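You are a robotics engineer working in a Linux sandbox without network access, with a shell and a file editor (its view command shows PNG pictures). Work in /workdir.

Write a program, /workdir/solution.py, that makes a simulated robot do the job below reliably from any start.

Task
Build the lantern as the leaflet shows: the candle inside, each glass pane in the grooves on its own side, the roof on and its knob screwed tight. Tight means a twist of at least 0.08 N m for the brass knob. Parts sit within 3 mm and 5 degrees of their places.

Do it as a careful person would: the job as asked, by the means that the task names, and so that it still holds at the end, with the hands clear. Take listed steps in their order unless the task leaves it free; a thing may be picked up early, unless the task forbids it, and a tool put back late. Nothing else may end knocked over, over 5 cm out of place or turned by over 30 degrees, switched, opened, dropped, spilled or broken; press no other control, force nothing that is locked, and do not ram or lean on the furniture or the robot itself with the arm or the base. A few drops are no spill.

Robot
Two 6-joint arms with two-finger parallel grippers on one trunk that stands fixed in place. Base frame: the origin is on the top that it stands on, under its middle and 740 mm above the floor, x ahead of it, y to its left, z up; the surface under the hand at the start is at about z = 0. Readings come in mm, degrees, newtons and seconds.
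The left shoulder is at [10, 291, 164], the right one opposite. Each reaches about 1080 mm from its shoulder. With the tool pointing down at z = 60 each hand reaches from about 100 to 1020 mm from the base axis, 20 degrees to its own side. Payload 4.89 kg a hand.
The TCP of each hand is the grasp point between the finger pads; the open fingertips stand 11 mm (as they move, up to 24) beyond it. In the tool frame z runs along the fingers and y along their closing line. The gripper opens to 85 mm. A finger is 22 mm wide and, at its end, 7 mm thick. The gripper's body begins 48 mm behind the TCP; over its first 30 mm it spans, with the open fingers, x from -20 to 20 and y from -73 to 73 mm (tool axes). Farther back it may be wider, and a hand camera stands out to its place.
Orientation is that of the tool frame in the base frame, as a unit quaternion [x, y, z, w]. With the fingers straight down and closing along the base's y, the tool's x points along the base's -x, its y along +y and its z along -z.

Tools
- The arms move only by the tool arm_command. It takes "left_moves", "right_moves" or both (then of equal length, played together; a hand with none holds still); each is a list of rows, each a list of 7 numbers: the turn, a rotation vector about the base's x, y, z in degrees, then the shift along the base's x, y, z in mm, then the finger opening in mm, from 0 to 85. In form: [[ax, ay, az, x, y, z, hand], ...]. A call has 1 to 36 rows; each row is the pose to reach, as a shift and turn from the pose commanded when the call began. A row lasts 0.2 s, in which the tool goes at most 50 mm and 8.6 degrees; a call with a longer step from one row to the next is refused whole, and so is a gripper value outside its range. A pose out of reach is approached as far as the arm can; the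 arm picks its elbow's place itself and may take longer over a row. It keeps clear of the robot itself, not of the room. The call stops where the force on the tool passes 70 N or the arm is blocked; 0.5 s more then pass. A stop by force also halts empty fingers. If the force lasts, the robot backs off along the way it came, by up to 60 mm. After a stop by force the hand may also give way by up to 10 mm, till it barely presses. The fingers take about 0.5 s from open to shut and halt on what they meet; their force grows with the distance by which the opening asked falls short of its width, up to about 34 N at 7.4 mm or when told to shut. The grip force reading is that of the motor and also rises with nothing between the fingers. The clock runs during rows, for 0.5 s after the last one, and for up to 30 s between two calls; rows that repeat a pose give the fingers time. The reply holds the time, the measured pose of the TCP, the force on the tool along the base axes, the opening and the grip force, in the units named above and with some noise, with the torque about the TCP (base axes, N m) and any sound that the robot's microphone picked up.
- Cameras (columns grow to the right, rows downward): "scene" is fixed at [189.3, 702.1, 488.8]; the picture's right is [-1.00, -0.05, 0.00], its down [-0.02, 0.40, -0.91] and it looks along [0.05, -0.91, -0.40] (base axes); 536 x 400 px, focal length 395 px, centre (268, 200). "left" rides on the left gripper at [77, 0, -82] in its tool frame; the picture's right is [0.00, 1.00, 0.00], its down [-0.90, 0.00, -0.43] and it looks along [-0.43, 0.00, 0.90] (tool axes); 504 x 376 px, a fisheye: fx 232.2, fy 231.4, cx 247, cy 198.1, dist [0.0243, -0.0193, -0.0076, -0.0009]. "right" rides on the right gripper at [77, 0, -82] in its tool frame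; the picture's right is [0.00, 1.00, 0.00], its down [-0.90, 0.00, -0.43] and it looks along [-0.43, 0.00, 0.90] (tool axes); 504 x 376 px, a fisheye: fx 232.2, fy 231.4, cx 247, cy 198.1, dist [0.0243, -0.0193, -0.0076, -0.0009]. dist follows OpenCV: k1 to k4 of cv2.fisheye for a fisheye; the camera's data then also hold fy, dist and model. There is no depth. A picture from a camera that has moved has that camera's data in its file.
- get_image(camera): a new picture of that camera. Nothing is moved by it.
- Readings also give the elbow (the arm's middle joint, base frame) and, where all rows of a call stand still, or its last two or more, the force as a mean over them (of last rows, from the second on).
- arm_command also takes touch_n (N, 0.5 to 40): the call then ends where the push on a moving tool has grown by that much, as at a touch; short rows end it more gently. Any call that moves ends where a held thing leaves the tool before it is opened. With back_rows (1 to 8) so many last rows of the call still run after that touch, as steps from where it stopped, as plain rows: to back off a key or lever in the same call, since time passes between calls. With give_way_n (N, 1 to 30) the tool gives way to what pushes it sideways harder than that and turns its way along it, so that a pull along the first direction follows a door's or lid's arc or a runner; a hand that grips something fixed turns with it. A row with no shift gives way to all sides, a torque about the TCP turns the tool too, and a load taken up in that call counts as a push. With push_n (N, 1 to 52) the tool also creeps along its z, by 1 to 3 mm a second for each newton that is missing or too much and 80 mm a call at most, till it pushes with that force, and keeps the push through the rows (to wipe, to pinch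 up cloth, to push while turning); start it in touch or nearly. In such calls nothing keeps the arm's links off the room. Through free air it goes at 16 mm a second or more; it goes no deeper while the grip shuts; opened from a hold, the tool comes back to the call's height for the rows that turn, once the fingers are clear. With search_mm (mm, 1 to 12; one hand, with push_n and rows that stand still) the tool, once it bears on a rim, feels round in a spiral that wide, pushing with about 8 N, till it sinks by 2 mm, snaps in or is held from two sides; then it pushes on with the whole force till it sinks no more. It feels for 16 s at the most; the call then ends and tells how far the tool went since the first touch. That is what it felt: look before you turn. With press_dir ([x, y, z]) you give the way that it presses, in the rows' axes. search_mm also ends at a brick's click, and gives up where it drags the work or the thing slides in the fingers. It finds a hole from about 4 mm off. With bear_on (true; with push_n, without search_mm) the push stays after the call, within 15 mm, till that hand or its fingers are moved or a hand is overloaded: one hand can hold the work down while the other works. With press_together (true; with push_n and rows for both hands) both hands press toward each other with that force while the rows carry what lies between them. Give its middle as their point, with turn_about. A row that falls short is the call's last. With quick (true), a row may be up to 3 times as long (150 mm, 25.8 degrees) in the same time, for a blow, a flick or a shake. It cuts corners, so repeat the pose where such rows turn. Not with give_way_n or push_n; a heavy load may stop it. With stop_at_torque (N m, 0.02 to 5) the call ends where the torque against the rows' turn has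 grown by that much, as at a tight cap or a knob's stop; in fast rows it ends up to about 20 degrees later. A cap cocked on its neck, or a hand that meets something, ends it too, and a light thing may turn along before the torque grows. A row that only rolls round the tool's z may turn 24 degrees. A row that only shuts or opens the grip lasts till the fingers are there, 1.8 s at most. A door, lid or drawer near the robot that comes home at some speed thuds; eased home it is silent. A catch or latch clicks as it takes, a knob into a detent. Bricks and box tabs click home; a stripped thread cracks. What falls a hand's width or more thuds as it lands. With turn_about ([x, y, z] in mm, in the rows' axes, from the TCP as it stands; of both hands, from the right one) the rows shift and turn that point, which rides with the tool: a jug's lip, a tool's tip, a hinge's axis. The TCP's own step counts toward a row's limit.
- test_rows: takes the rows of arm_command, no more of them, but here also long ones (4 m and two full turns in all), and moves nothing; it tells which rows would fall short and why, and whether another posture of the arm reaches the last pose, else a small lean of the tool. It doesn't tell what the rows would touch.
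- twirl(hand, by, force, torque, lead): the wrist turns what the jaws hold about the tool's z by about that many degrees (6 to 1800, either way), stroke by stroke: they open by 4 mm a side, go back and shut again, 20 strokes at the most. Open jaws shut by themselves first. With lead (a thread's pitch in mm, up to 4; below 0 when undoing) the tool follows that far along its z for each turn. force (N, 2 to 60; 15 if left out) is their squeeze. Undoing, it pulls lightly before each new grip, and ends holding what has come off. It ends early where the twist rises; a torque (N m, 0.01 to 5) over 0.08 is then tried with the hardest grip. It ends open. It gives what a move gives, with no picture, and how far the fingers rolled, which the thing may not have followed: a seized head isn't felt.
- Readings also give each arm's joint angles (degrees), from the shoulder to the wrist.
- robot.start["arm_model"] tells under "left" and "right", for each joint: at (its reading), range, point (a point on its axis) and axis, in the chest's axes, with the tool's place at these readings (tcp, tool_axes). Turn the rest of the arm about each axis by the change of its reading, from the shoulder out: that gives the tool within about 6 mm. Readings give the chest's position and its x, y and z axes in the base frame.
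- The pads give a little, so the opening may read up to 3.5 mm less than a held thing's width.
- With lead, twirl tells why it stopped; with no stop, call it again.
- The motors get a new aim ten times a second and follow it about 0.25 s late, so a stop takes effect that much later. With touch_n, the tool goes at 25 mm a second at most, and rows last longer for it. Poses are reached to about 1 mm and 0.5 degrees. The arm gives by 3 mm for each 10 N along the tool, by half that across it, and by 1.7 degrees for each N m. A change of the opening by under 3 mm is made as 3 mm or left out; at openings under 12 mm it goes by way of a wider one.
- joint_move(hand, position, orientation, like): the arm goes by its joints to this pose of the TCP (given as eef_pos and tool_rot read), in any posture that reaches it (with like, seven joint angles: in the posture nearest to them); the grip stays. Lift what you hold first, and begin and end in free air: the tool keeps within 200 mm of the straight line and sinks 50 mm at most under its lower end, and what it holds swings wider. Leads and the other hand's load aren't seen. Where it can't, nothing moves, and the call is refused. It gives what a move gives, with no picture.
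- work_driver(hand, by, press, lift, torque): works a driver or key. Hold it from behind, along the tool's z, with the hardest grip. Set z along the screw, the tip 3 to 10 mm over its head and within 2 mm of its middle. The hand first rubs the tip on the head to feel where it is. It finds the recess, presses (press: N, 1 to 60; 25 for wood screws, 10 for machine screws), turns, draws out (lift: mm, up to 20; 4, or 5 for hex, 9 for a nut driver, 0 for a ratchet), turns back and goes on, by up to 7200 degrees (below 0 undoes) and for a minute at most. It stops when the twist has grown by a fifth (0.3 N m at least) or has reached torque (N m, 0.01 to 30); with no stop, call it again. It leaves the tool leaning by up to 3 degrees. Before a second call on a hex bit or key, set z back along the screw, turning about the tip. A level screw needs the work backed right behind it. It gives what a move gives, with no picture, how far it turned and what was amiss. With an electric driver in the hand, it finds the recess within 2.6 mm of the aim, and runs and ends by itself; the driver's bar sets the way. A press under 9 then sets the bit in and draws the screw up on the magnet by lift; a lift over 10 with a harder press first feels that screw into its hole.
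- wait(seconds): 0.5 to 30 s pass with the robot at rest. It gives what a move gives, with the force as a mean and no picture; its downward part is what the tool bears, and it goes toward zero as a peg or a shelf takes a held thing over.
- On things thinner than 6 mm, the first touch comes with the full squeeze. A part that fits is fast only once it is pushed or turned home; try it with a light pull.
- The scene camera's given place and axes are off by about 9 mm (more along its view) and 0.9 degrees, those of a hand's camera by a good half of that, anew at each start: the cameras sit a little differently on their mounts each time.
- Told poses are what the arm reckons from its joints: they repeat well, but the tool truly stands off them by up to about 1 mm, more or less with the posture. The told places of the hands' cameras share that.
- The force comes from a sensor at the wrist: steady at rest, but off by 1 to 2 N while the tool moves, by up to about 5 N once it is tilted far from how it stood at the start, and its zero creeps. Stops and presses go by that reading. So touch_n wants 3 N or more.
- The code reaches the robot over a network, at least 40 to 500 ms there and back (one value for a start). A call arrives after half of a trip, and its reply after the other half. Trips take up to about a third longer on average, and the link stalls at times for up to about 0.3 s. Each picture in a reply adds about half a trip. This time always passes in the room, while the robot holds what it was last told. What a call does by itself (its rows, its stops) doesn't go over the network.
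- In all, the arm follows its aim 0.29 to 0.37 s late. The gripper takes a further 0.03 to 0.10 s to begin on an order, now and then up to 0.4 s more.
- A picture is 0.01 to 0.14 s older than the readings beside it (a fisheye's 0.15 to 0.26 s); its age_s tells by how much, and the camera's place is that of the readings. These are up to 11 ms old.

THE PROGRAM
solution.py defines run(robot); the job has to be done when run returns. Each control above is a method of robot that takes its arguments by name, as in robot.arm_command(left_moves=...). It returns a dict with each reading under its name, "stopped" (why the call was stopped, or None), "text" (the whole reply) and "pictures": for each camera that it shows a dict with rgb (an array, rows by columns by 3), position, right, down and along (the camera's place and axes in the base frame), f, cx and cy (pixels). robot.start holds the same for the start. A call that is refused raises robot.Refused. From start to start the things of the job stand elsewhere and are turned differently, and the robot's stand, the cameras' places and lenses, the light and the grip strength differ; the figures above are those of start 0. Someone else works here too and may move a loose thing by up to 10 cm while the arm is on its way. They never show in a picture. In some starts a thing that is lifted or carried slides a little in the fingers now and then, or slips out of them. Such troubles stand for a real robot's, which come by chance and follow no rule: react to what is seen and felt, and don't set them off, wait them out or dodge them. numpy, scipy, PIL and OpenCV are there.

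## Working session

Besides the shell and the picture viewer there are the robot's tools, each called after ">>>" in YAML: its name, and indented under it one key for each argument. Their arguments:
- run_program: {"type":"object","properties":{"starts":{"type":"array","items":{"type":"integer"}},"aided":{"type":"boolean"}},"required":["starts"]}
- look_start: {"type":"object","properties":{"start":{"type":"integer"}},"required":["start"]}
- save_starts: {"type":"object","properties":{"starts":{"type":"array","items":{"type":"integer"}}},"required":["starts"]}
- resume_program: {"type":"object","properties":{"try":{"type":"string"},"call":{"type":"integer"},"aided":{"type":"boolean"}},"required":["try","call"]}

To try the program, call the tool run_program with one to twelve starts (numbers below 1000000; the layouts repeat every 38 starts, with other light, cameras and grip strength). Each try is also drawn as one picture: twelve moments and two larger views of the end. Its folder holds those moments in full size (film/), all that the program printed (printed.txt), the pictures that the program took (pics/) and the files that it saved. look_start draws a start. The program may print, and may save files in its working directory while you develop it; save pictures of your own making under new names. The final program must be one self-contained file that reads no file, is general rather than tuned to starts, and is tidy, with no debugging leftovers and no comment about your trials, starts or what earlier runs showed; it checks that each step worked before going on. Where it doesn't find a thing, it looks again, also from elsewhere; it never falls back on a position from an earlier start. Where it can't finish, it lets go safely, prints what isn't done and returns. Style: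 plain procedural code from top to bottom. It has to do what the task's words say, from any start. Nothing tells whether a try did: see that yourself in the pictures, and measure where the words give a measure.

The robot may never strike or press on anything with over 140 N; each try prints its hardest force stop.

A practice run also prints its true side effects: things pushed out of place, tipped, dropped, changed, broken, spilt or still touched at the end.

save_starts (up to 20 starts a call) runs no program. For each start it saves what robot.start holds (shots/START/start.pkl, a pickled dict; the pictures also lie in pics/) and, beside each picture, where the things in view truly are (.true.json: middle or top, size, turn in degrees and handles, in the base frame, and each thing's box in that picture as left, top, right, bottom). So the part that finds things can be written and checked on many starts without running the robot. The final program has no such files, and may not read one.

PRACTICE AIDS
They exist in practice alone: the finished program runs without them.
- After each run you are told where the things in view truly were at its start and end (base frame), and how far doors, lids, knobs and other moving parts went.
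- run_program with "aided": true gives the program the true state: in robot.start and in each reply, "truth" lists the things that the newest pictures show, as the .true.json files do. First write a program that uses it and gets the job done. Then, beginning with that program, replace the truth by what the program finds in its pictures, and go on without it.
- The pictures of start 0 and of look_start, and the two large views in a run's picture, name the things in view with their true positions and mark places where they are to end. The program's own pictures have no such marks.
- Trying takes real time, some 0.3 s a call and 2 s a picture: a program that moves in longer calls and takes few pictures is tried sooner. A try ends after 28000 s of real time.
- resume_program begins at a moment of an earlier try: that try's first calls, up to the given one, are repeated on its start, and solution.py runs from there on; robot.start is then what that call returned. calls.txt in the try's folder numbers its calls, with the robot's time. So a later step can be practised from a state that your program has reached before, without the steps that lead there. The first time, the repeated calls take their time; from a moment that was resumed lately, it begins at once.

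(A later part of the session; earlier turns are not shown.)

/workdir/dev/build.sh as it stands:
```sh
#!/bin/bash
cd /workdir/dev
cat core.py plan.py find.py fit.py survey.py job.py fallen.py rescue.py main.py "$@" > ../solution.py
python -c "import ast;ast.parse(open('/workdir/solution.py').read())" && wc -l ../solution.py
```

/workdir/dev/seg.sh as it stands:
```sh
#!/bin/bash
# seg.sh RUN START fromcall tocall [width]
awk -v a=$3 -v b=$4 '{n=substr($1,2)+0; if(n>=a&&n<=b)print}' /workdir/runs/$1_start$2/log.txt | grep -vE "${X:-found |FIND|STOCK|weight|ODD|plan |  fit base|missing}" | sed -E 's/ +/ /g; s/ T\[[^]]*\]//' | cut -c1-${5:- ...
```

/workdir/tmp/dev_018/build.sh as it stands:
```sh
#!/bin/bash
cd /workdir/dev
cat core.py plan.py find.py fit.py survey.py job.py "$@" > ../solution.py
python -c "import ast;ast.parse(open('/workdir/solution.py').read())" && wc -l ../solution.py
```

>>> resume_program:
  try: "052_start166"
  call: 163
  aided: true

```text
start 166: the program ran to its end; ended at 403 s after 39 calls; force stops 0; side effects: none; picture: runs/053_start166/film.png
truly, at the start (base frame, mm): lantern base middle [235.0, 67.0, 15.0], turned -88.0 degrees; grooved post middle [465.0, -53.0, 71.0], turned 73.0 degrees; grooved post middle [450.0, -99.0, 71.0], turned 163.0 degrees; grooved post middle [436.0, -145.0, 71.0], turned 73.0 degrees; grooved post middle [422.0, -191.0, 71.0], turned 163.0 degrees; battery candle middle [196.0, 196.0, 17.0], turned -14.0 degrees; glass pane middle [227.0, 305.0, 60.0], turned -74.0 degrees; glass pane middle [335.0, 410.0, 60.0], turned -96.0 degrees; glass pane middle [196.0, 414.0, 60.0], turned -74.0 degrees; glass pane middle [326.0, 296.0, 60.0], turned -96.0 degrees; copper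 roof middle [92.0, -238.0, 32.0], turned -28.0 degrees; brass knob middle [364.0, 196.0, 13.0], turned -121.0 degrees; lantern leaflet middle [640.0, 48.0, 133.0], turned -86.0 degrees; post holder middle [443.0, -122.0, 11.0], turned -107.0 degrees; pane holder middle [331.0, 353.0, 10.0], turned -96.0 degrees
truly, at the end (base frame, mm): lantern base middle [235.0, 67.0, 15.0], turned -88.0 degrees; grooved post middle [192.0, 20.0, 69.0], turned 2.0 degrees; grooved post middle [282.0, 23.0, 69.0], turned 92.0 degrees; grooved post middle [436.0, -145.0, 71.0], turned 73.0 degrees; grooved post middle [422.0, -191.0, 71.0], turned 163.0 degrees; battery candle middle [234.0, 67.0, 39.0], turned -11.0 degrees; glass pane middle [227.0, 305.0, 60.0], turned -74.0 degrees; glass pane middle [335.0, 410.0, 60.0], turned -96.0 degrees; glass pane middle [196.0, 414.0, 60.0], turned -74.0 degrees; glass pane middle [326.0, 296.0, 60.0], turned -96.0 degrees; copper roof middle [92.0, -238.0, 32.0], turned -28.0 degrees; brass knob middle [364.0, 196.0, 13.0], turned -121.0 degrees; post holder middle [443.0, -122.0, 11.0], turned -107.0 degrees; lantern leaflet middle [640.0, 48.0, 133.0], turned -86.0 degrees; pane holder middle [331.0, 353.0, 10.0], turned -96.0 degrees; pane holder middle [210.0, 359.0, 10.0], turned -74.0 degrees
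```

>>> resume_program:
  try: "052_start166"
  call: 175
  aided: true

```text
start 166: the program ran to its end; ended at 1218 s after 331 calls; force stops 0; side effects: none; picture: runs/054_start166/film.png
truly, at the start (base frame, mm): lantern base middle [235.0, 67.0, 15.0], turned -88.0 degrees; grooved post middle [465.0, -53.0, 71.0], turned 73.0 degrees; grooved post middle [450.0, -99.0, 71.0], turned 163.0 degrees; grooved post middle [436.0, -145.0, 71.0], turned 73.0 degrees; grooved post middle [422.0, -191.0, 71.0], turned 163.0 degrees; battery candle middle [196.0, 196.0, 17.0], turned -14.0 degrees; glass pane middle [227.0, 305.0, 60.0], turned -74.0 degrees; glass pane middle [335.0, 410.0, 60.0], turned -96.0 degrees; glass pane middle [196.0, 414.0, 60.0], turned -74.0 degrees; glass pane middle [326.0, 296.0, 60.0], turned -96.0 degrees; copper roof middle [92.0, -238.0, 32.0], turned -28.0 degrees; brass knob middle [364.0, 196.0, 13.0], turned -121.0 degrees; lantern leaflet middle [640.0, 48.0, 133.0], turned -86.0 degrees; post holder middle [443.0, -122.0, 11.0], turned -107.0 degrees; pane holder middle [331.0, 353.0, 10.0], turned -96.0 degrees
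truly, at the end (base frame, mm): lantern base middle [146.0, -82.0, 15.0], turned -175.0 degrees; grooved post middle [98.0, -41.0, 69.0], turned -85.0 degrees; grooved post middle [92.0, -87.0, 64.0], turned 7.0 degrees; grooved post middle [436.0, -145.0, 71.0], turned 73.0 degrees; grooved post middle [422.0, -191.0, 71.0], turned 163.0 degrees; battery candle middle [146.0, -83.0, 39.0], turned -98.0 degrees; glass pane middle [227.0, 305.0, 60.0], turned -74.0 degrees; glass pane middle [335.0, 410.0, 60.0], turned -96.0 degrees; glass pane middle [196.0, 414.0, 60.0], turned -74.0 degrees; glass pane middle [326.0, 296.0, 60.0], turned -96.0 degrees; copper roof middle [92.0, -238.0, 32.0], turned -28.0 degrees; brass knob middle [364.0, 196.0, 13.0], turned -121.0 degrees; post holder middle [443.0, -122.0, 11.0], turned -107.0 degrees
```

```bash
cd /workdir; cut -c1-200 runs/053_start166/log.txt; grep -v "found\|ODD" runs/054_start166/log.txt | cut -c1-200 | head -70
```

```text
[1] PUT left grip [ -0.4   -1.23 109.9 ] y89.93 l[0.1  0.18]
[4]   ends post 2 v201 d[-0.3 -5.6] pitch 0.4 | err [-3.1  0.8  9.8] yaw 0.4 tilt 0
[4]   fit post 2 v[201] s0 q[0.81] d[-0.36  0.   -0.  ] r[0.   0.17 0.03] [292.54  70.75 157.8 ] y92.42 l[ 0.36 -0.14] | err [-3.   0.6  9.8] yaw 0.4 tilt 0
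[4]   fit base v[201] s4 q[0.93] d[-0.29 -0.27  0.  ] r[0.   0.   0.08] [234.25  67.61   0.  ] y2.25 l[0. 0.] | err [-0.8  0.6  0. ] yaw 0.2 tilt 0
[8]   ends post 2 v202 d[-0. -2.] pitch -0.0 | err [-3.3  0.6  8.2] yaw 0.4 tilt 0
[8]   fit post 2 v[202] s0 q[0.88] d[-0.  0. -0.] r[0.   0.06 0.01] [279.32  38.77  85.2 ] y92.44 l[ 0.37 -0.08] | err [-3.3  0.7  8.2] yaw 0.4 tilt 0
[8] SOUND [ -0.46  -1.4  117.51] y89.89 l[ 0.33 -0.24]
[11]   sounded [ -0.46  -1.4  126.81] y89.89 l[ 0.33 -0.24] l t352.2 p[281.2, -40.6, 126.8] F[-0.3, -0.8, 1.0] T[0.16, -0.04, 0.02] gap 15.8
[15]   ends post 2 v203 d[-0.  0.] pitch 0.0 | err [-3.1  1.   0.4] yaw 0.9 tilt 1
[15]   fit post 2 v[203] s0 q[0.7] d[ 0.18 -0.    0.  ] r[-0.   -0.07 -0.02] [281.04  39.46  87.39] y91.91 l[-0.16 -0.29] | err [-3.1  1.1  0.4] yaw 0.9 tilt 1
[15]   fit base v[203] s1.0 q[0.9] d[-0.   -0.19  0.  ] r[0.   0.   0.04] [234.25  67.43   0.  ] y2.28 l[0. 0.] | err [-0.7  0.4  0. ] yaw 0.3 tilt 0
[25]   peck post 2 off [-0.5  0.5] -> above 18.0 l t377.5 p[282.6, 23.8, 148.8] F[-0.6, -0.7, 1.5] T[0.13, -0.06, 0.01] gap 15.8
[34]   peck post 2 off [ 2.5 -0.4] -> above 0.1 l t395.6 p[279.4, 23.9, 130.9] F[0.2, -0.1, 1.3] T[0.07, 0.04, 0.01] gap 15.8
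[39]   fit post 2 v[204] s2 q[0.99] d[-0.13  0.55  0.  ] r[ 0.    0.   -0.12] [280.46  24.11   4.  ] y92.17 l[0. 0.] | err [-1.5  1.1  0. ] yaw 0.2 tilt 0
[39]   shows post 2 True False
[39] RESULT post 2 True 0
[1] STOCK l t356.2 p[282.3, 24.4, 166.3] F[-0.6, -0.7, -0.6] T[0.13, -0.08, -0.01] gap 33.1 None
[36] FIND [201, 202, 203, 204, 205, 206, 207, 208]
[36] missing ['post 2']
[36] SPOT post 2 [244.  24.  70.] yaw 180 score 0.60
[50]   search post 2 [209, 210, 211] [235.7  22.7  73.7] tilt 40.9 | err [-9.3  0.7  4.7] yaw -0.4 tilt 40
[50]   search post 2 [209, 210, 211] [234.9  22.7  74. ] tilt 40.5 | err [-10.1   0.7   5. ] yaw -0.3 tilt 40
[50]   fit post 2 v[209, 210, 211] s3 q[0.51 0.4  0.4 ] d[-1.89  4.53 -0.43] r[0.78 0.78 0.  ] [280.76  25.98  27.18] y-87.80 l[-37.73  -1.89] | err [-7.   1.8  7.1] yaw 0.2 tilt 40
[50]   top [-0.44 15.  ]
[50] PICK post 2 tilt 138.8
[50]   picked False l t467.7 p[208.8, -37.0, 195.0] F[-0.7, 0.4, -0.1] T[-0.04, -0.06, -0.01] gap 85.0
[50] DRAG post 2
[56]   dragged l t504.8 p[270.1, -6.4, 97.7] F[-1.1, -1.1, 0.8] T[0.11, -0.13, -0.1] gap 0.0
[56] PRINT At the post 2: the post 2 had to be pushed into the open
[56] STOCK l t504.8 p[270.1, -6.4, 97.7] F[-1.1, -1.1, 0.8] T[0.11, -0.13, -0.1] gap 0.0 None
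[91] FIND [212, 213, 214, 215, 216, 217, 218, 219]
[91] missing ['post 2']
[91] SPOT post 2 [236. -24.  70.] yaw 174 score 0.55
[105]   search post 2 [220, 221, 222] [230.9 -24.2  54.7] tilt 139.6 | err [ -6.1   1.8 -15.3] yaw 6.5 tilt 40
[105]   search post 2 [220, 221, 222] [231.2 -23.4  74.3] tilt 40.0 | err [-5.8  2.6  4.3] yaw 5.7 tilt 40
[105]   fit post 2 v[220, 221, 222] s3 q[0.59 0.47 0.43] d[-0.75  2.3  -1.16] r[1.29 0.95 0.  ] [275.07 -29.86  25.13] y-98.72 l[-37.49   5.2 ] | err [-4.5  2.   3.9] yaw 6.3 tilt 40
[105]   top [0.05 3.  ]
[105] DRAG post 2
[111]   dragged l t652.1 p[257.0, -58.2, 98.8] F[-1.3, -1.6, 0.4] T[0.19, -0.13, -0.14] gap 0.0
[111] PRINT At the post 2: the post 2 had to be pushed into the open
[111] STOCK l t652.1 p[257.0, -58.2, 98.8] F[-1.3, -1.6, 0.4] T[0.19, -0.13, -0.14] gap 0.0 None
[146] FIND [223, 224, 225, 226, 227, 228, 229, 230]
[146] missing ['post 2']
[146] SPOT post 2 [212. -64.  70.] yaw 150 score 0.57
[160]   search post 2 [231, 232, 233] [209.6 -62.9  75.1] tilt 138.7 | err [-8.4  5.1  5.1] yaw 6.4 tilt 40
[160]   search post 2 [231, 232, 233] [209.9 -63.   75.7] tilt 139.5 | err [-8.1  5.   5.7] yaw 7.0 tilt 40
[160]   fit post 2 v[231, 232, 233] s3 q[0.47 0.56 0.5 ] d[0.38 1.04 1.52] r[-0.49 -0.95 -0.  ] [174.13 -44.31 124.63] y62.35 l[ 33.01 -17.91] | err [-6.4  3.4  5.5] yaw 6.3 tilt 40
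[160]   top [ 0. -2.]
[160] DRAG post 2
[166]   dragged l t798.8 p[219.6, -102.9, 96.4] F[-0.8, -2.0, 0.7] T[0.2, -0.08, -0.09] gap 0.0
[166] PRINT At the post 2: the post 2 had to be pushed into the open
[166] STOCK l t798.8 p[219.6, -102.9, 96.4] F[-0.8, -2.0, 0.7] T[0.2, -0.08, -0.09] gap 0.0 None
[201] FIND [234, 235, 236, 237, 238, 239, 240, 241]
[201] missing ['post 2']
[201] SPOT post 2 [172. -92.  70.] yaw 126 score 0.64
[215]   search post 2 [242, 243, 244] [172.6 -87.8  75.4] tilt 139.2 | err [-6.4  9.2  5.4] yaw 5.9 tilt 40
[215]   search post 2 [242, 243, 244] [172.3 -87.6  75.8] tilt 139.8 | err [-6.7  9.4  5.8] yaw 6.9 tilt 40
[215]   fit post 2 v[242, 243, 244] s3 q[0.56 0.25 0.48] d[0.04 1.85 0.14] r[ 0.16 -0.26 -0.  ] [145.36 -57.44 126.48] y41.70 l[ 24.43 -27.64] | err [-5.9  8.2  6.8] yaw 6.7 tilt 40
[215]   top [  0. -14.]
[215] DRAG post 2
[221]   dragged l t944.7 p[171.0, -113.8, 96.3] F[-1.0, -0.2, 0.0] T[0.06, -0.15, -0.01] gap 0.0
[221] PRINT At the post 2: the post 2 had to be pushed into the open
[221] STOCK l t944.7 p[171.0, -113.8, 96.3] F[-1.0, -0.2, 0.0] T[0.06, -0.15, -0.01] gap 0.0 None
[256] FIND [245, 246, 247, 248, 249, 250, 251, 252]
[256] missing ['post 2']
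[256] SPOT post 2 [128. -96.  70.] yaw 114 score 0.59
[268]   search post 2 [253, 254, 255] [125.1 -92.8  69.5] tilt 47.0 | err [-2.9  3.2  2.5] yaw 8.4 tilt 46
[272]   search post 2 [253, 254, 255, 256] [125.1 -93.2  72.7] tilt 135.1 | err [-2.9  2.8  5.7] yaw 7.6 tilt 46
[272]   fit post 2 v[253, 254, 255, 256] s3 q[0.75 0.39 0.4  0.64] d[ 0.05 -4.85  1.87] r[-1.53  0.88  0.  ] [102.12 -51.07 113.97] y29.28 l[ 20.68 -36.  ] | err [-2.4  4.1  2.2] yaw 8.3 tilt 46
[272]   top [0. 1.]
[272] DRAG post 2
[280]   dragged l t1100.2 p[128.2, -117.4, 96.3] F[-0.9, -0.8, 0.4] T[0.11, -0.11, 0.0] gap 0.0
[280] PRINT At the post 2: the post 2 had to be pushed into the open
[280] STOCK l t1100.2 p[128.2, -117.4, 96.3] F[-0.9, -0.8, 0.4] T[0.11, -0.11, 0.0] gap 0.0 None
[315] FIND [257, 258, 259, 260, 261, 262, 263, 264]
[315] missing ['post 2']
[315] SPOT post 2 [ 88. -64.  70.] yaw 90 score 0.64
[327]   search post 2 [265, 266, 267] [ 89.6 -83.1  65.9] tilt 51.8 | err [-2.4  3.9  1.9] yaw 7.1 tilt 51
[331]   search post 2 [265, 266, 267, 268] [ 89.7 -83.4  67.9] tilt 128.8 | err [-2.3  3.6  3.9] yaw 6.5 tilt 51
[331]   fit post 2 v[265, 266, 267, 268] s3 q[0.76 0.49 0.51 0.4 ] d[-0.7  -2.39  2.11] r[0.14 1.23 0.  ] [ 77.26 -34.4  105.48] y14.42 l[ 11.57 -43.05] | err [-1.6  3.8  0.6] yaw 7.4 tilt 51
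[331]   top [0. 1.]
[331] DRAG post 2
[331] PRINT At the post 2: no arm can get at the post 2
[331] RESULT post 2 False 6
```

```bash
cd /workdir; X="found|ODD" dev/seg.sh 052 162 250 266 200; sed -n 258,266p runs/052_start162/calls.txt; echo; X="found|ODD" dev/seg.sh 052 163 372 430 200;  echo; X="found|ODD" dev/seg.sh 052 164 98 155 200
```

```text
[254] fit post 4 v[48] s2 q[1.] d[0.41 0.27 0. ] r[0. 0. 0.65] [208.56 -33.94 4. ] y-9.82 l[0. 0.] | err [ 0.6 0.1 -0. ] yaw 0.2 tilt 0
[254] shows post 4 True False
[254] TAKE red cpu 67
[254] plan yellow 11.3 left lean 0
[254] plan green 9.4 right lean 0
[254] plan blue 11.3 left lean 0
[254] plan yellow 11.3 left lean 0
[254] plan green 9.4 right lean 0
[254] plan blue 11.3 left lean 0
[254] plan yellow 11.3 left lean 0
[254] plan green 9.4 right lean 0
[254] plan blue 11.3 left lean 0
[254] plan yellow 11.3 left lean 0
[254] plan green 9.4 right lean 0
[254] plan blue 11.3 left lean 0
[258] fit red v[49] s2 q[0.79] d[0.11 0.01 0. ] r[0.01 0. 0.05] [188.54 260.63 5.96] y69.94 l[ 0.51 -0.11] | err [ 1. -0.5 -0. ] yaw -0.1 tilt 2
[262] fit red v[49, 50] s4 q[0.71 0.87] d[-0.12 0.09 0. ] r[ 0.17 -0. -0.06] [188.41 260.54 5.96] y69.88 l[ 0.67 -0.17] | err [ 1. -0.6 -0. ] yaw -0.1 tilt 2
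[262] fit red v[49, 50] s4 q[0.72 0.61] d[ 0.4 -2.86 0. ] r[ 0.72 -0. -0.24] [187.61 261.39 5.96] y69.69 l[ 1.18 -0.36] | err [ 0.7 0.1 -0. ] yaw -0.3 tilt 2
[262] fit red v[49, 50] s4 q[0.73 0.88] d[0.82 4.09 0. ] r[ 0.16 -0. -0.03] [188.74 261.42 5.95] y69.91 l[ 0.66 -0.17] | err [ 1.4 0.3 -0. ] yaw -0.1 tilt 2
[262] fit red v[49, 50] s4 q[0.77 0.86] d[0.92 0.08 0. ] r[ 0.21 -0. -5.97] [188.69 261.54 5.96] y69.96 l[ 0.71 -0.17] | err [ 1.4 0.4 -0. ] yaw -0.0 tilt 2
[262] fit red v[49, 50] s4 q[0.71 0.86] d[0. 0.08 0. ] r[0.16 0. 5.89] [188.47 260.66 5.96] y69.83 l[ 0.66 -0.17] | err [ 1.1 -0.5 -0. ] yaw -0.2 tilt 2
[262] fit red v[49, 50] s2 q[0.75 0.87] d[ 0.07 -0.02 0. ] r[-0.01 -0. -0.02] [188.73 261.6 5.96] y69.94 l[ 0.7 -0.17] | err [ 1.4 0.4 -0. ] yaw -0.1 tilt 2
[264] weight -0.5
[265] PRINT At the red: the left arm stopped: it fell short.
[265] STOCK l t481.7 p[189.4, 261.1, 108.4] F[0.2, -0.4, 0.4] gap 24.1 None
258 470.1 s get_image
259 472.1 s arm_command
260 473.9 s arm_command
261 475.2 s wait
262 475.6 s get_image
263 477.6 s arm_command
264 479.1 s wait
265 481.7 s arm_command
266 483.5 s wait

[372] ends yellow v61 d[ 0.4 -0. ] pitch -0.2 | err [-0.6 1. 1.5] yaw -0.1 tilt 0
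[372] fit yellow v[61] s0 q[0.78] d[-0. -0.5 0. ] r[-0.13 0. 0.21] [188.17 186.61 163.5 ] y-37.85 l[0.04 0.12] | err [-0.8 0.7 1.5] yaw 0.2 tilt 0
[372] fit base v[61] s1.0 q[0.89] d[-0.06 0.01 0. ] r[ 0. 0. -0.09] [169.52 163.46 0. ] y51.87 l[0. 0.] | err [-0.5 1.5 -0. ] yaw -0.1 tilt 0
[372] fit post 4 v[61] s0.3 q[0.7] d[ 0.22 -0.1 0. ] r[-0.12 0.12 0.81] [161.69 226.52 4. ] y-127.32 l[ 0.02 -0.17] | err [-0.3 1.3 -0. ] yaw 0.7 tilt 0
[372] fit post 1 v[61] s0.3 q[0.86] d[0.1 0.06 0. ] r[-0.1 0.03 0.21] [232.59 171.08 4. ] y142.08 l[-0.09 -0.06] | err [-0.5 1. -0. ] yaw 0.1 tilt 0
[383] peck yellow off [ 0.8 -0.6] -> above 1.7 l t599.4 p[195.8, 198.8, 116.0] F[-0.3, 0.1, 0.6] gap 2.7
[389] shows yellow True 0.6274509803921569
[389] TAKE green cpu 73
[389] plan green 5.6 left lean 15
[389] PRINT At the green: no free way for the left arm.
[389] STOCK l t606.5 p[235.7, 250.0, 187.6] F[0.1, -0.3, 0.0] gap 20.0 None
[424] FIND [63, 64, 65, 66, 67, 68, 69, 70]
[424] missing []
[424] TAKE green cpu 88
[424] plan green 5.3 right lean 15
[428] fit green v[71] s2 q[0.83] d[ 0.02 -0.03 0. ] r[-0.03 0. -0. ] [273.04 432.13 5.96] y92.11 l[2.15 0.04] | err [ 0.1 -0.8 -0.1] yaw 0.1 tilt 2

[100] fit candle v[24] s2 q[0.74] d[-0.18 -0.39 0. ] r[ 0. 0. -0.] [187.64 -64.05 22. ] y7.70 l[0. 0.] | err [ 0.6 -0.1 -0. ] yaw 0.0 tilt 0
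[100] shows candle True False
[100] TAKE post 1 cpu 57
[100] plan post 1 11.3 left lean 0
[104] fit post 1 v[25] s2 q[0.9] d[0.01 0.01 0. ] r[ 0. 0. -0.07] [ 414.31 -170.83 6. ] y-16.55 l[0. 0.] | err [-1.7 0.2 -0. ] yaw -2.5 tilt 0
[108] fit post 1 v[25, 26] s4 q[0.75 0.9 ] d[ 0.75 0.46 -0. ] r[0. 0. 3.35] [ 415.17 -170.6 6. ] y-13.20 l[0. 0.] | err [-0.8 0.4 -0. ] yaw 0.8 tilt 0
[108] fit post 1 v[25, 26] s4 q[0.82 0.82] d[0.64 0.09 0. ] r[ 0. 0. -13.08] [ 414.95 -170.72 6. ] y-11.62 l[0. 0.] | err [-1. 0.3 0. ] yaw 2.4 tilt 0
[108] fit post 1 v[25, 26] s4 q[0.59 0.66] d[ 1.42 2.59 -0. ] r[0. 0. 9.25] [ 416.95 -169.5 6. ] y-25.29 l[0. 0.] | err [ 0.9 1.5 -0. ] yaw -11.3 tilt 0
[108] fit post 1 v[25, 26] s4 q[0.71 0.41] d[-3.44 -2.45 0. ] r[0. 0. 0.27] [ 411.89 -174.28 6. ] y19.72 l[0. 0.] | err [-4.1 -3.3 -0. ] yaw 33.7 tilt 0
[108] fit post 1 v[25, 26] s4 q[0.63 0.34] d[-0.83 -0.37 0. ] r[0. 0. 6.51] [ 413.52 -170.4 6. ] y-46.03 l[0. 0.] | err [-2.5 0.6 0. ] yaw -32.0 tilt 0
[108] fit post 1 v[26] s2 q[0.9] d[ 0.05 -0.06 0. ] r[ 0. 0. -0.21] [ 415.21 -170.67 6. ] y-13.40 l[0. 0.] | err [-0.8 0.3 -0. ] yaw 0.6 tilt 0
[108] grooves [0.05 0.21 1.32 0.08 0. 0. 0.86 0.08]
[108] PRINT At the post 1: cannot tell where a post's grooves are.
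[108] STOCK l t216.2 p[414.0, -170.4, 168.3] F[-0.1, -0.5, 1.0] gap 36.5 None
[143] FIND [27, 28, 29, 30, 31, 32, 33, 34]
[143] missing []
[143] TAKE post 1 cpu 86
[143] plan post 1 11.2 right lean 0
[147] fit post 1 v[35] s2 q[0.95] d[0.01 0.01 0. ] r[ 0. 0. -0.01] [ 415.95 -170.55 6. ] y-11.92 l[0. 0.] | err [-0. 0.4 -0. ] yaw 2.1 tilt 0
[151] fit post 1 v[35, 36] s4 q[0.96 0.85] d[-0.2 -0.12 -0. ] r[ 0. 0. -0.76] [ 415.73 -170.62 6. ] y-12.68 l[0. 0.] | err [-0.3 0.4 -0. ] yaw 1.3 tilt 0
[151] fit post 1 v[35, 36] s4 q[0.85 0.73] d[0.73 0.32 0. ] r[ 0. 0. -11.96] [ 416.65 -170.16 6. ] y-5.88 l[0. 0.] | err [ 0.6 0.8 -0. ] yaw 8.1 tilt 0
[151] fit post 1 v[35, 36] s4 q[0.77 0.69] d[-0.51 -1.05 -0. ] r[ 0. 0. 10.37] [ 414.98 -171.21 6. ] y-19.55 l[0. 0.] | err [-1. -0.2 -0. ] yaw -5.5 tilt 0
[151] fit post 1 v[35, 36] s4 q[0.55 0.39] d[ 2.42 -1.56 0. ] r[0. 0. 0.08] [ 418.8 -170.99 6. ] y24.16 l[0. 0.] | err [ 2.8 0. -0. ] yaw 38.2 tilt 0
[151] fit post 1 v[35, 36] s4 q[0.66 0.37] d[1.53 1.81 0. ] r[0. 0. 3.58] [ 418.32 -170.47 6. ] y-44.33 l[0. 0.] | err [ 2.3 0.5 -0. ] yaw -30.3 tilt 0
[151] fit post 1 v[36] s2 q[0.89] d[-0.06 0.53 0. ] r[ 0. 0. -0.41] [ 415.79 -170.09 6. ] y-13.09 l[0. 0.] | err [-0.2 0.9 -0. ] yaw 0.9 tilt 0
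[151] grooves [0.05 2.07 0.84 0.05 0.03 1.36 0. 0. ]
[153] weight -0.6
```

```bash
cd /workdir; for f in runs/0{18,22,23,27,28,40,47,50,51,52}_*/log.txt; do grep -H -A45 -E "PRINT.*(left the tool|not between the fingers)" $f | grep -E "PRINT|STOCK|ODD|found (roof|knob)" | head -5 | sed -E 's/runs\///; s/\/log.txt.//; s/; the commanded.*//; s/.size.: \[[^]]*\],//; s/F\[.*//; s/score.*\| err/err/' | cut -c1-170 ; done
```

```text
018_start51[250] PRINT post 4: the post 4 is not between the fingers
018_start51[250] STOCK r t383.8 p[376.7, -211.2, 124.2] 
018_start51[272]   found roof err [ 0.5 -0.3 -0. ] yaw 0.5 tilt 0
018_start51[272]   found knob err [ 0.8 -0.2  0. ] yaw 0.0 tilt 0
022_start50[404] PRINT blue: the right arm stopped: stopped in row 7 (right hand): the held thing left the tool
022_start50[404] STOCK r t665.8 p[230.2, -94.4, 263.9] 
022_start50[422]   ODD {'name': 'glass pane', 'centre': [340.0, -33.0, 2.0],  'yaw': -74.0, 'tilt': 90, 'foot_top_z': [0.0, 3.0]}
022_start50[440]   ODD {'name': 'glass pane', 'centre': [340.0, -33.0, 2.0],  'yaw': -74.0, 'tilt': 90, 'foot_top_z': [0.0, 3.0]}
022_start50[440]   found roof err [-0.6  0.5  0. ] yaw 0.5 tilt 0
023_start65[435] PRINT knob: the right arm stopped: stopped in row 5 (right hand): the held thing left the tool
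023_start65[435] STOCK r t673.6 p[106.1, 40.3, 248.3] 
023_start65[453]   ODD {'name': 'brass knob', 'centre': [106.0, 41.0, 13.0],  'yaw': -97.0, 'tilt': 59, 'foot_top_z': [-8.0, 34.0]}
023_start65[471]   ODD {'name': 'brass knob', 'centre': [106.0, 41.0, 13.0],  'yaw': -97.0, 'tilt': 59, 'foot_top_z': [-8.0, 34.0]}
023_start65[471] PRINT knob: the base is not to be seen
027_start56[552] PRINT At the roof: the roof is not between the fingers.
027_start56[552] STOCK l t990.6 p[109.6, -247.3, 80.7] 
027_start56[588]   found roof err [-0.3  0.8  0. ] yaw -0.6 tilt 0
027_start56[588]   found knob err [-1.3 -1.1  0. ] yaw 0.0 tilt 0
027_start56[592]   found roof err [0.5 1.3 0. ] yaw -0.5 tilt 0
027_start62[466] PRINT At the roof: the left arm stopped: stopped in row 4 (left hand): the held thing left the tool
027_start62[466] STOCK l t766.7 p[256.6, -306.6, 183.1] 
027_start62[502]   found roof err [ 0.8 -0.4  0. ] yaw -0.6 tilt 0
027_start62[502]   found knob err [ 0.9 -1.1  0. ] yaw 0.0 tilt 0
027_start62[508]   found roof err [ 0.3 -0.2  0. ] yaw -0.9 tilt 0
027_start67[508] PRINT At the knob: the knob is not between the fingers.
027_start67[508] STOCK r t894.8 p[111.9, 170.2, 27.5] 
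027_start67[544]   found knob err [-0.9  0.3  0. ] yaw 0.0 tilt 0
027_start67[550]   found knob err [-1.5  0.6  0. ] yaw 0.0 tilt 0
027_start70[311] PRINT At the red: the right arm stopped: stopped in row 10 (right hand): the held thing left the tool
027_start70[311] STOCK r t528.1 p[229.6, 0.5, 330.5] 
027_start70[329]   ODD {'name': 'glass pane', 'centre': [312.0, -57.0, 8.0],  'yaw': 175.0, 'tilt': 83, 'foot_top_z': [0.0, 16.0]}
027_start70[347]   ODD {'name': 'glass pane', 'centre': [312.0, -57.0, 8.0],  'yaw': 175.0, 'tilt': 83, 'foot_top_z': [0.0, 16.0]}
027_start70[347]   found roof err [0.7 0.7 0. ] yaw 0.4 tilt 0
040_start115[227] PRINT At the post 4: the left arm stopped: stopped in row 15 (left hand): the held thing left the tool
040_start115[227] STOCK l t383.9 p[313.9, -140.4, 272.4] 
040_start115[245]   ODD {'name': 'grooved post', 'centre': [246.0, -179.0, 8.0],  'yaw': -124.0, 'tilt': 90, 'foot_top_z': [0.0, 16.0]}
040_start115[263]   ODD {'name': 'grooved post', 'centre': [246.0, -179.0, 8.0],  'yaw': -124.0, 'tilt': 90, 'foot_top_z': [0.0, 16.0]}
040_start115[263]   found roof err [ 1.1 -0.7  0. ] yaw 0.4 tilt 0
040_start117[463] PRINT At the knob: the right arm stopped: stopped in row 5 (right hand): the held thing left the tool
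040_start117[463] STOCK r t836.0 p[360.5, 113.6, 201.2] 
040_start117[481]   ODD {'name': 'brass knob', 'centre': [397.0, 122.0, 13.0],  'yaw': -130.0, 'tilt': 180, 'foot_top_z': [0.0, 26.0]}
040_start117[499]   ODD {'name': 'brass knob', 'centre': [397.0, 122.0, 13.0],  'yaw': -130.0, 'tilt': 180, 'foot_top_z': [0.0, 26.0]}
040_start117[499]   found knob err [-2.5  0.1  0. ] yaw 0.0 tilt 180
040_start118[429] PRINT At the roof: the left arm stopped: stopped in row 4 (left hand): the held thing left the tool
040_start118[429] STOCK l t735.0 p[148.3, -231.8, 193.2] 
040_start118[465]   found roof err [ 0.6 -0.1  0. ] yaw -0.4 tilt 0
040_start118[465]   found knob err [-0.6 -0.4  0. ] yaw 0.0 tilt 0
040_start118[487]   found roof err [-0.  -0.4  0. ] yaw -0.1 tilt 0
040_start121[426] PRINT At the roof: the left arm stopped: stopped in row 4 (left hand): the held thing left the tool
040_start121[426] STOCK l t656.5 p[116.9, -211.2, 215.7] 
040_start121[462]   found roof err [ 0.2  1.7 -0. ] yaw -0.4 tilt 0
040_start121[462]   found knob err [-0.1  0.2  0. ] yaw 0.0 tilt 0
040_start121[480]   found roof err [0.1 0.5 0. ] yaw -0.4 tilt 0
047_start122[419] PRINT At the roof: the left arm stopped: stopped in row 6 (left hand): the held thing left the tool
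047_start122[419] STOCK l t798.9 p[196.8, -241.3, 78.7] 
047_start122[455]   found roof err [ 0.8  1.  -0. ] yaw -0.2 tilt 0
047_start122[455]   found knob err [-1.   0.3  0. ] yaw 0.0 tilt 0
047_start122[477]   found roof err [ 0.6  0.7 -0. ] yaw -0.2 tilt 0
047_start131[237] PRINT At the post 4: the left arm stopped: stopped in row 18 (left hand): the held thing left the tool
047_start131[237] STOCK l t373.0 p[310.1, -112.9, 271.8] 
047_start131[255]   ODD {'name': 'grooved post', 'centre': [330.0, -190.0, 22.0],  'yaw': 161.0, 'tilt': 78, 'foot_top_z': [-1.0, 44.0]}
047_start131[273]   ODD {'name': 'grooved post', 'centre': [330.0, -190.0, 22.0],  'yaw': 161.0, 'tilt': 78, 'foot_top_z': [-1.0, 44.0]}
047_start131[273]   found roof err [ 1.  -0.2 -0. ] yaw 0.1 tilt 0
051_start139[236] PRINT At the post 4: the left arm stopped: stopped in row 15 (left hand): the held thing left the tool
051_start139[236] STOCK l t398.6 p[209.2, -84.9, 272.2] 
051_start139[254]   ODD {'name': 'grooved post', 'centre': [233.0, -193.0, 8.0],  'yaw': -1.0, 'tilt': 90, 'foot_top_z': [0.0, 16.0]}
051_start139[272]   ODD {'name': 'grooved post', 'centre': [233.0, -193.0, 8.0],  'yaw': -1.0, 'tilt': 90, 'foot_top_z': [0.0, 16.0]}
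051_start139[272]   found roof err [ 0.8 -1.   0. ] yaw -0.1 tilt 0
052_start139[447] PRINT At the roof: the right arm stopped: stopped in row 4 (right hand): the held thing left the tool
052_start139[447] STOCK r t755.5 p[62.9, -202.0, 219.9] 
052_start139[483]   found roof err [-0.1 -0.8  0. ] yaw 0.5 tilt 0
052_start139[483]   found knob err [ 0.2 -0.8  0. ] yaw 0.0 tilt 0
052_start139[505]   found roof err [0.6 0.3 0. ] yaw 0.2 tilt 0
```

```bash
cd /workdir; dev/build.sh dbg.py
```

```text
1957 ../solution.py
```

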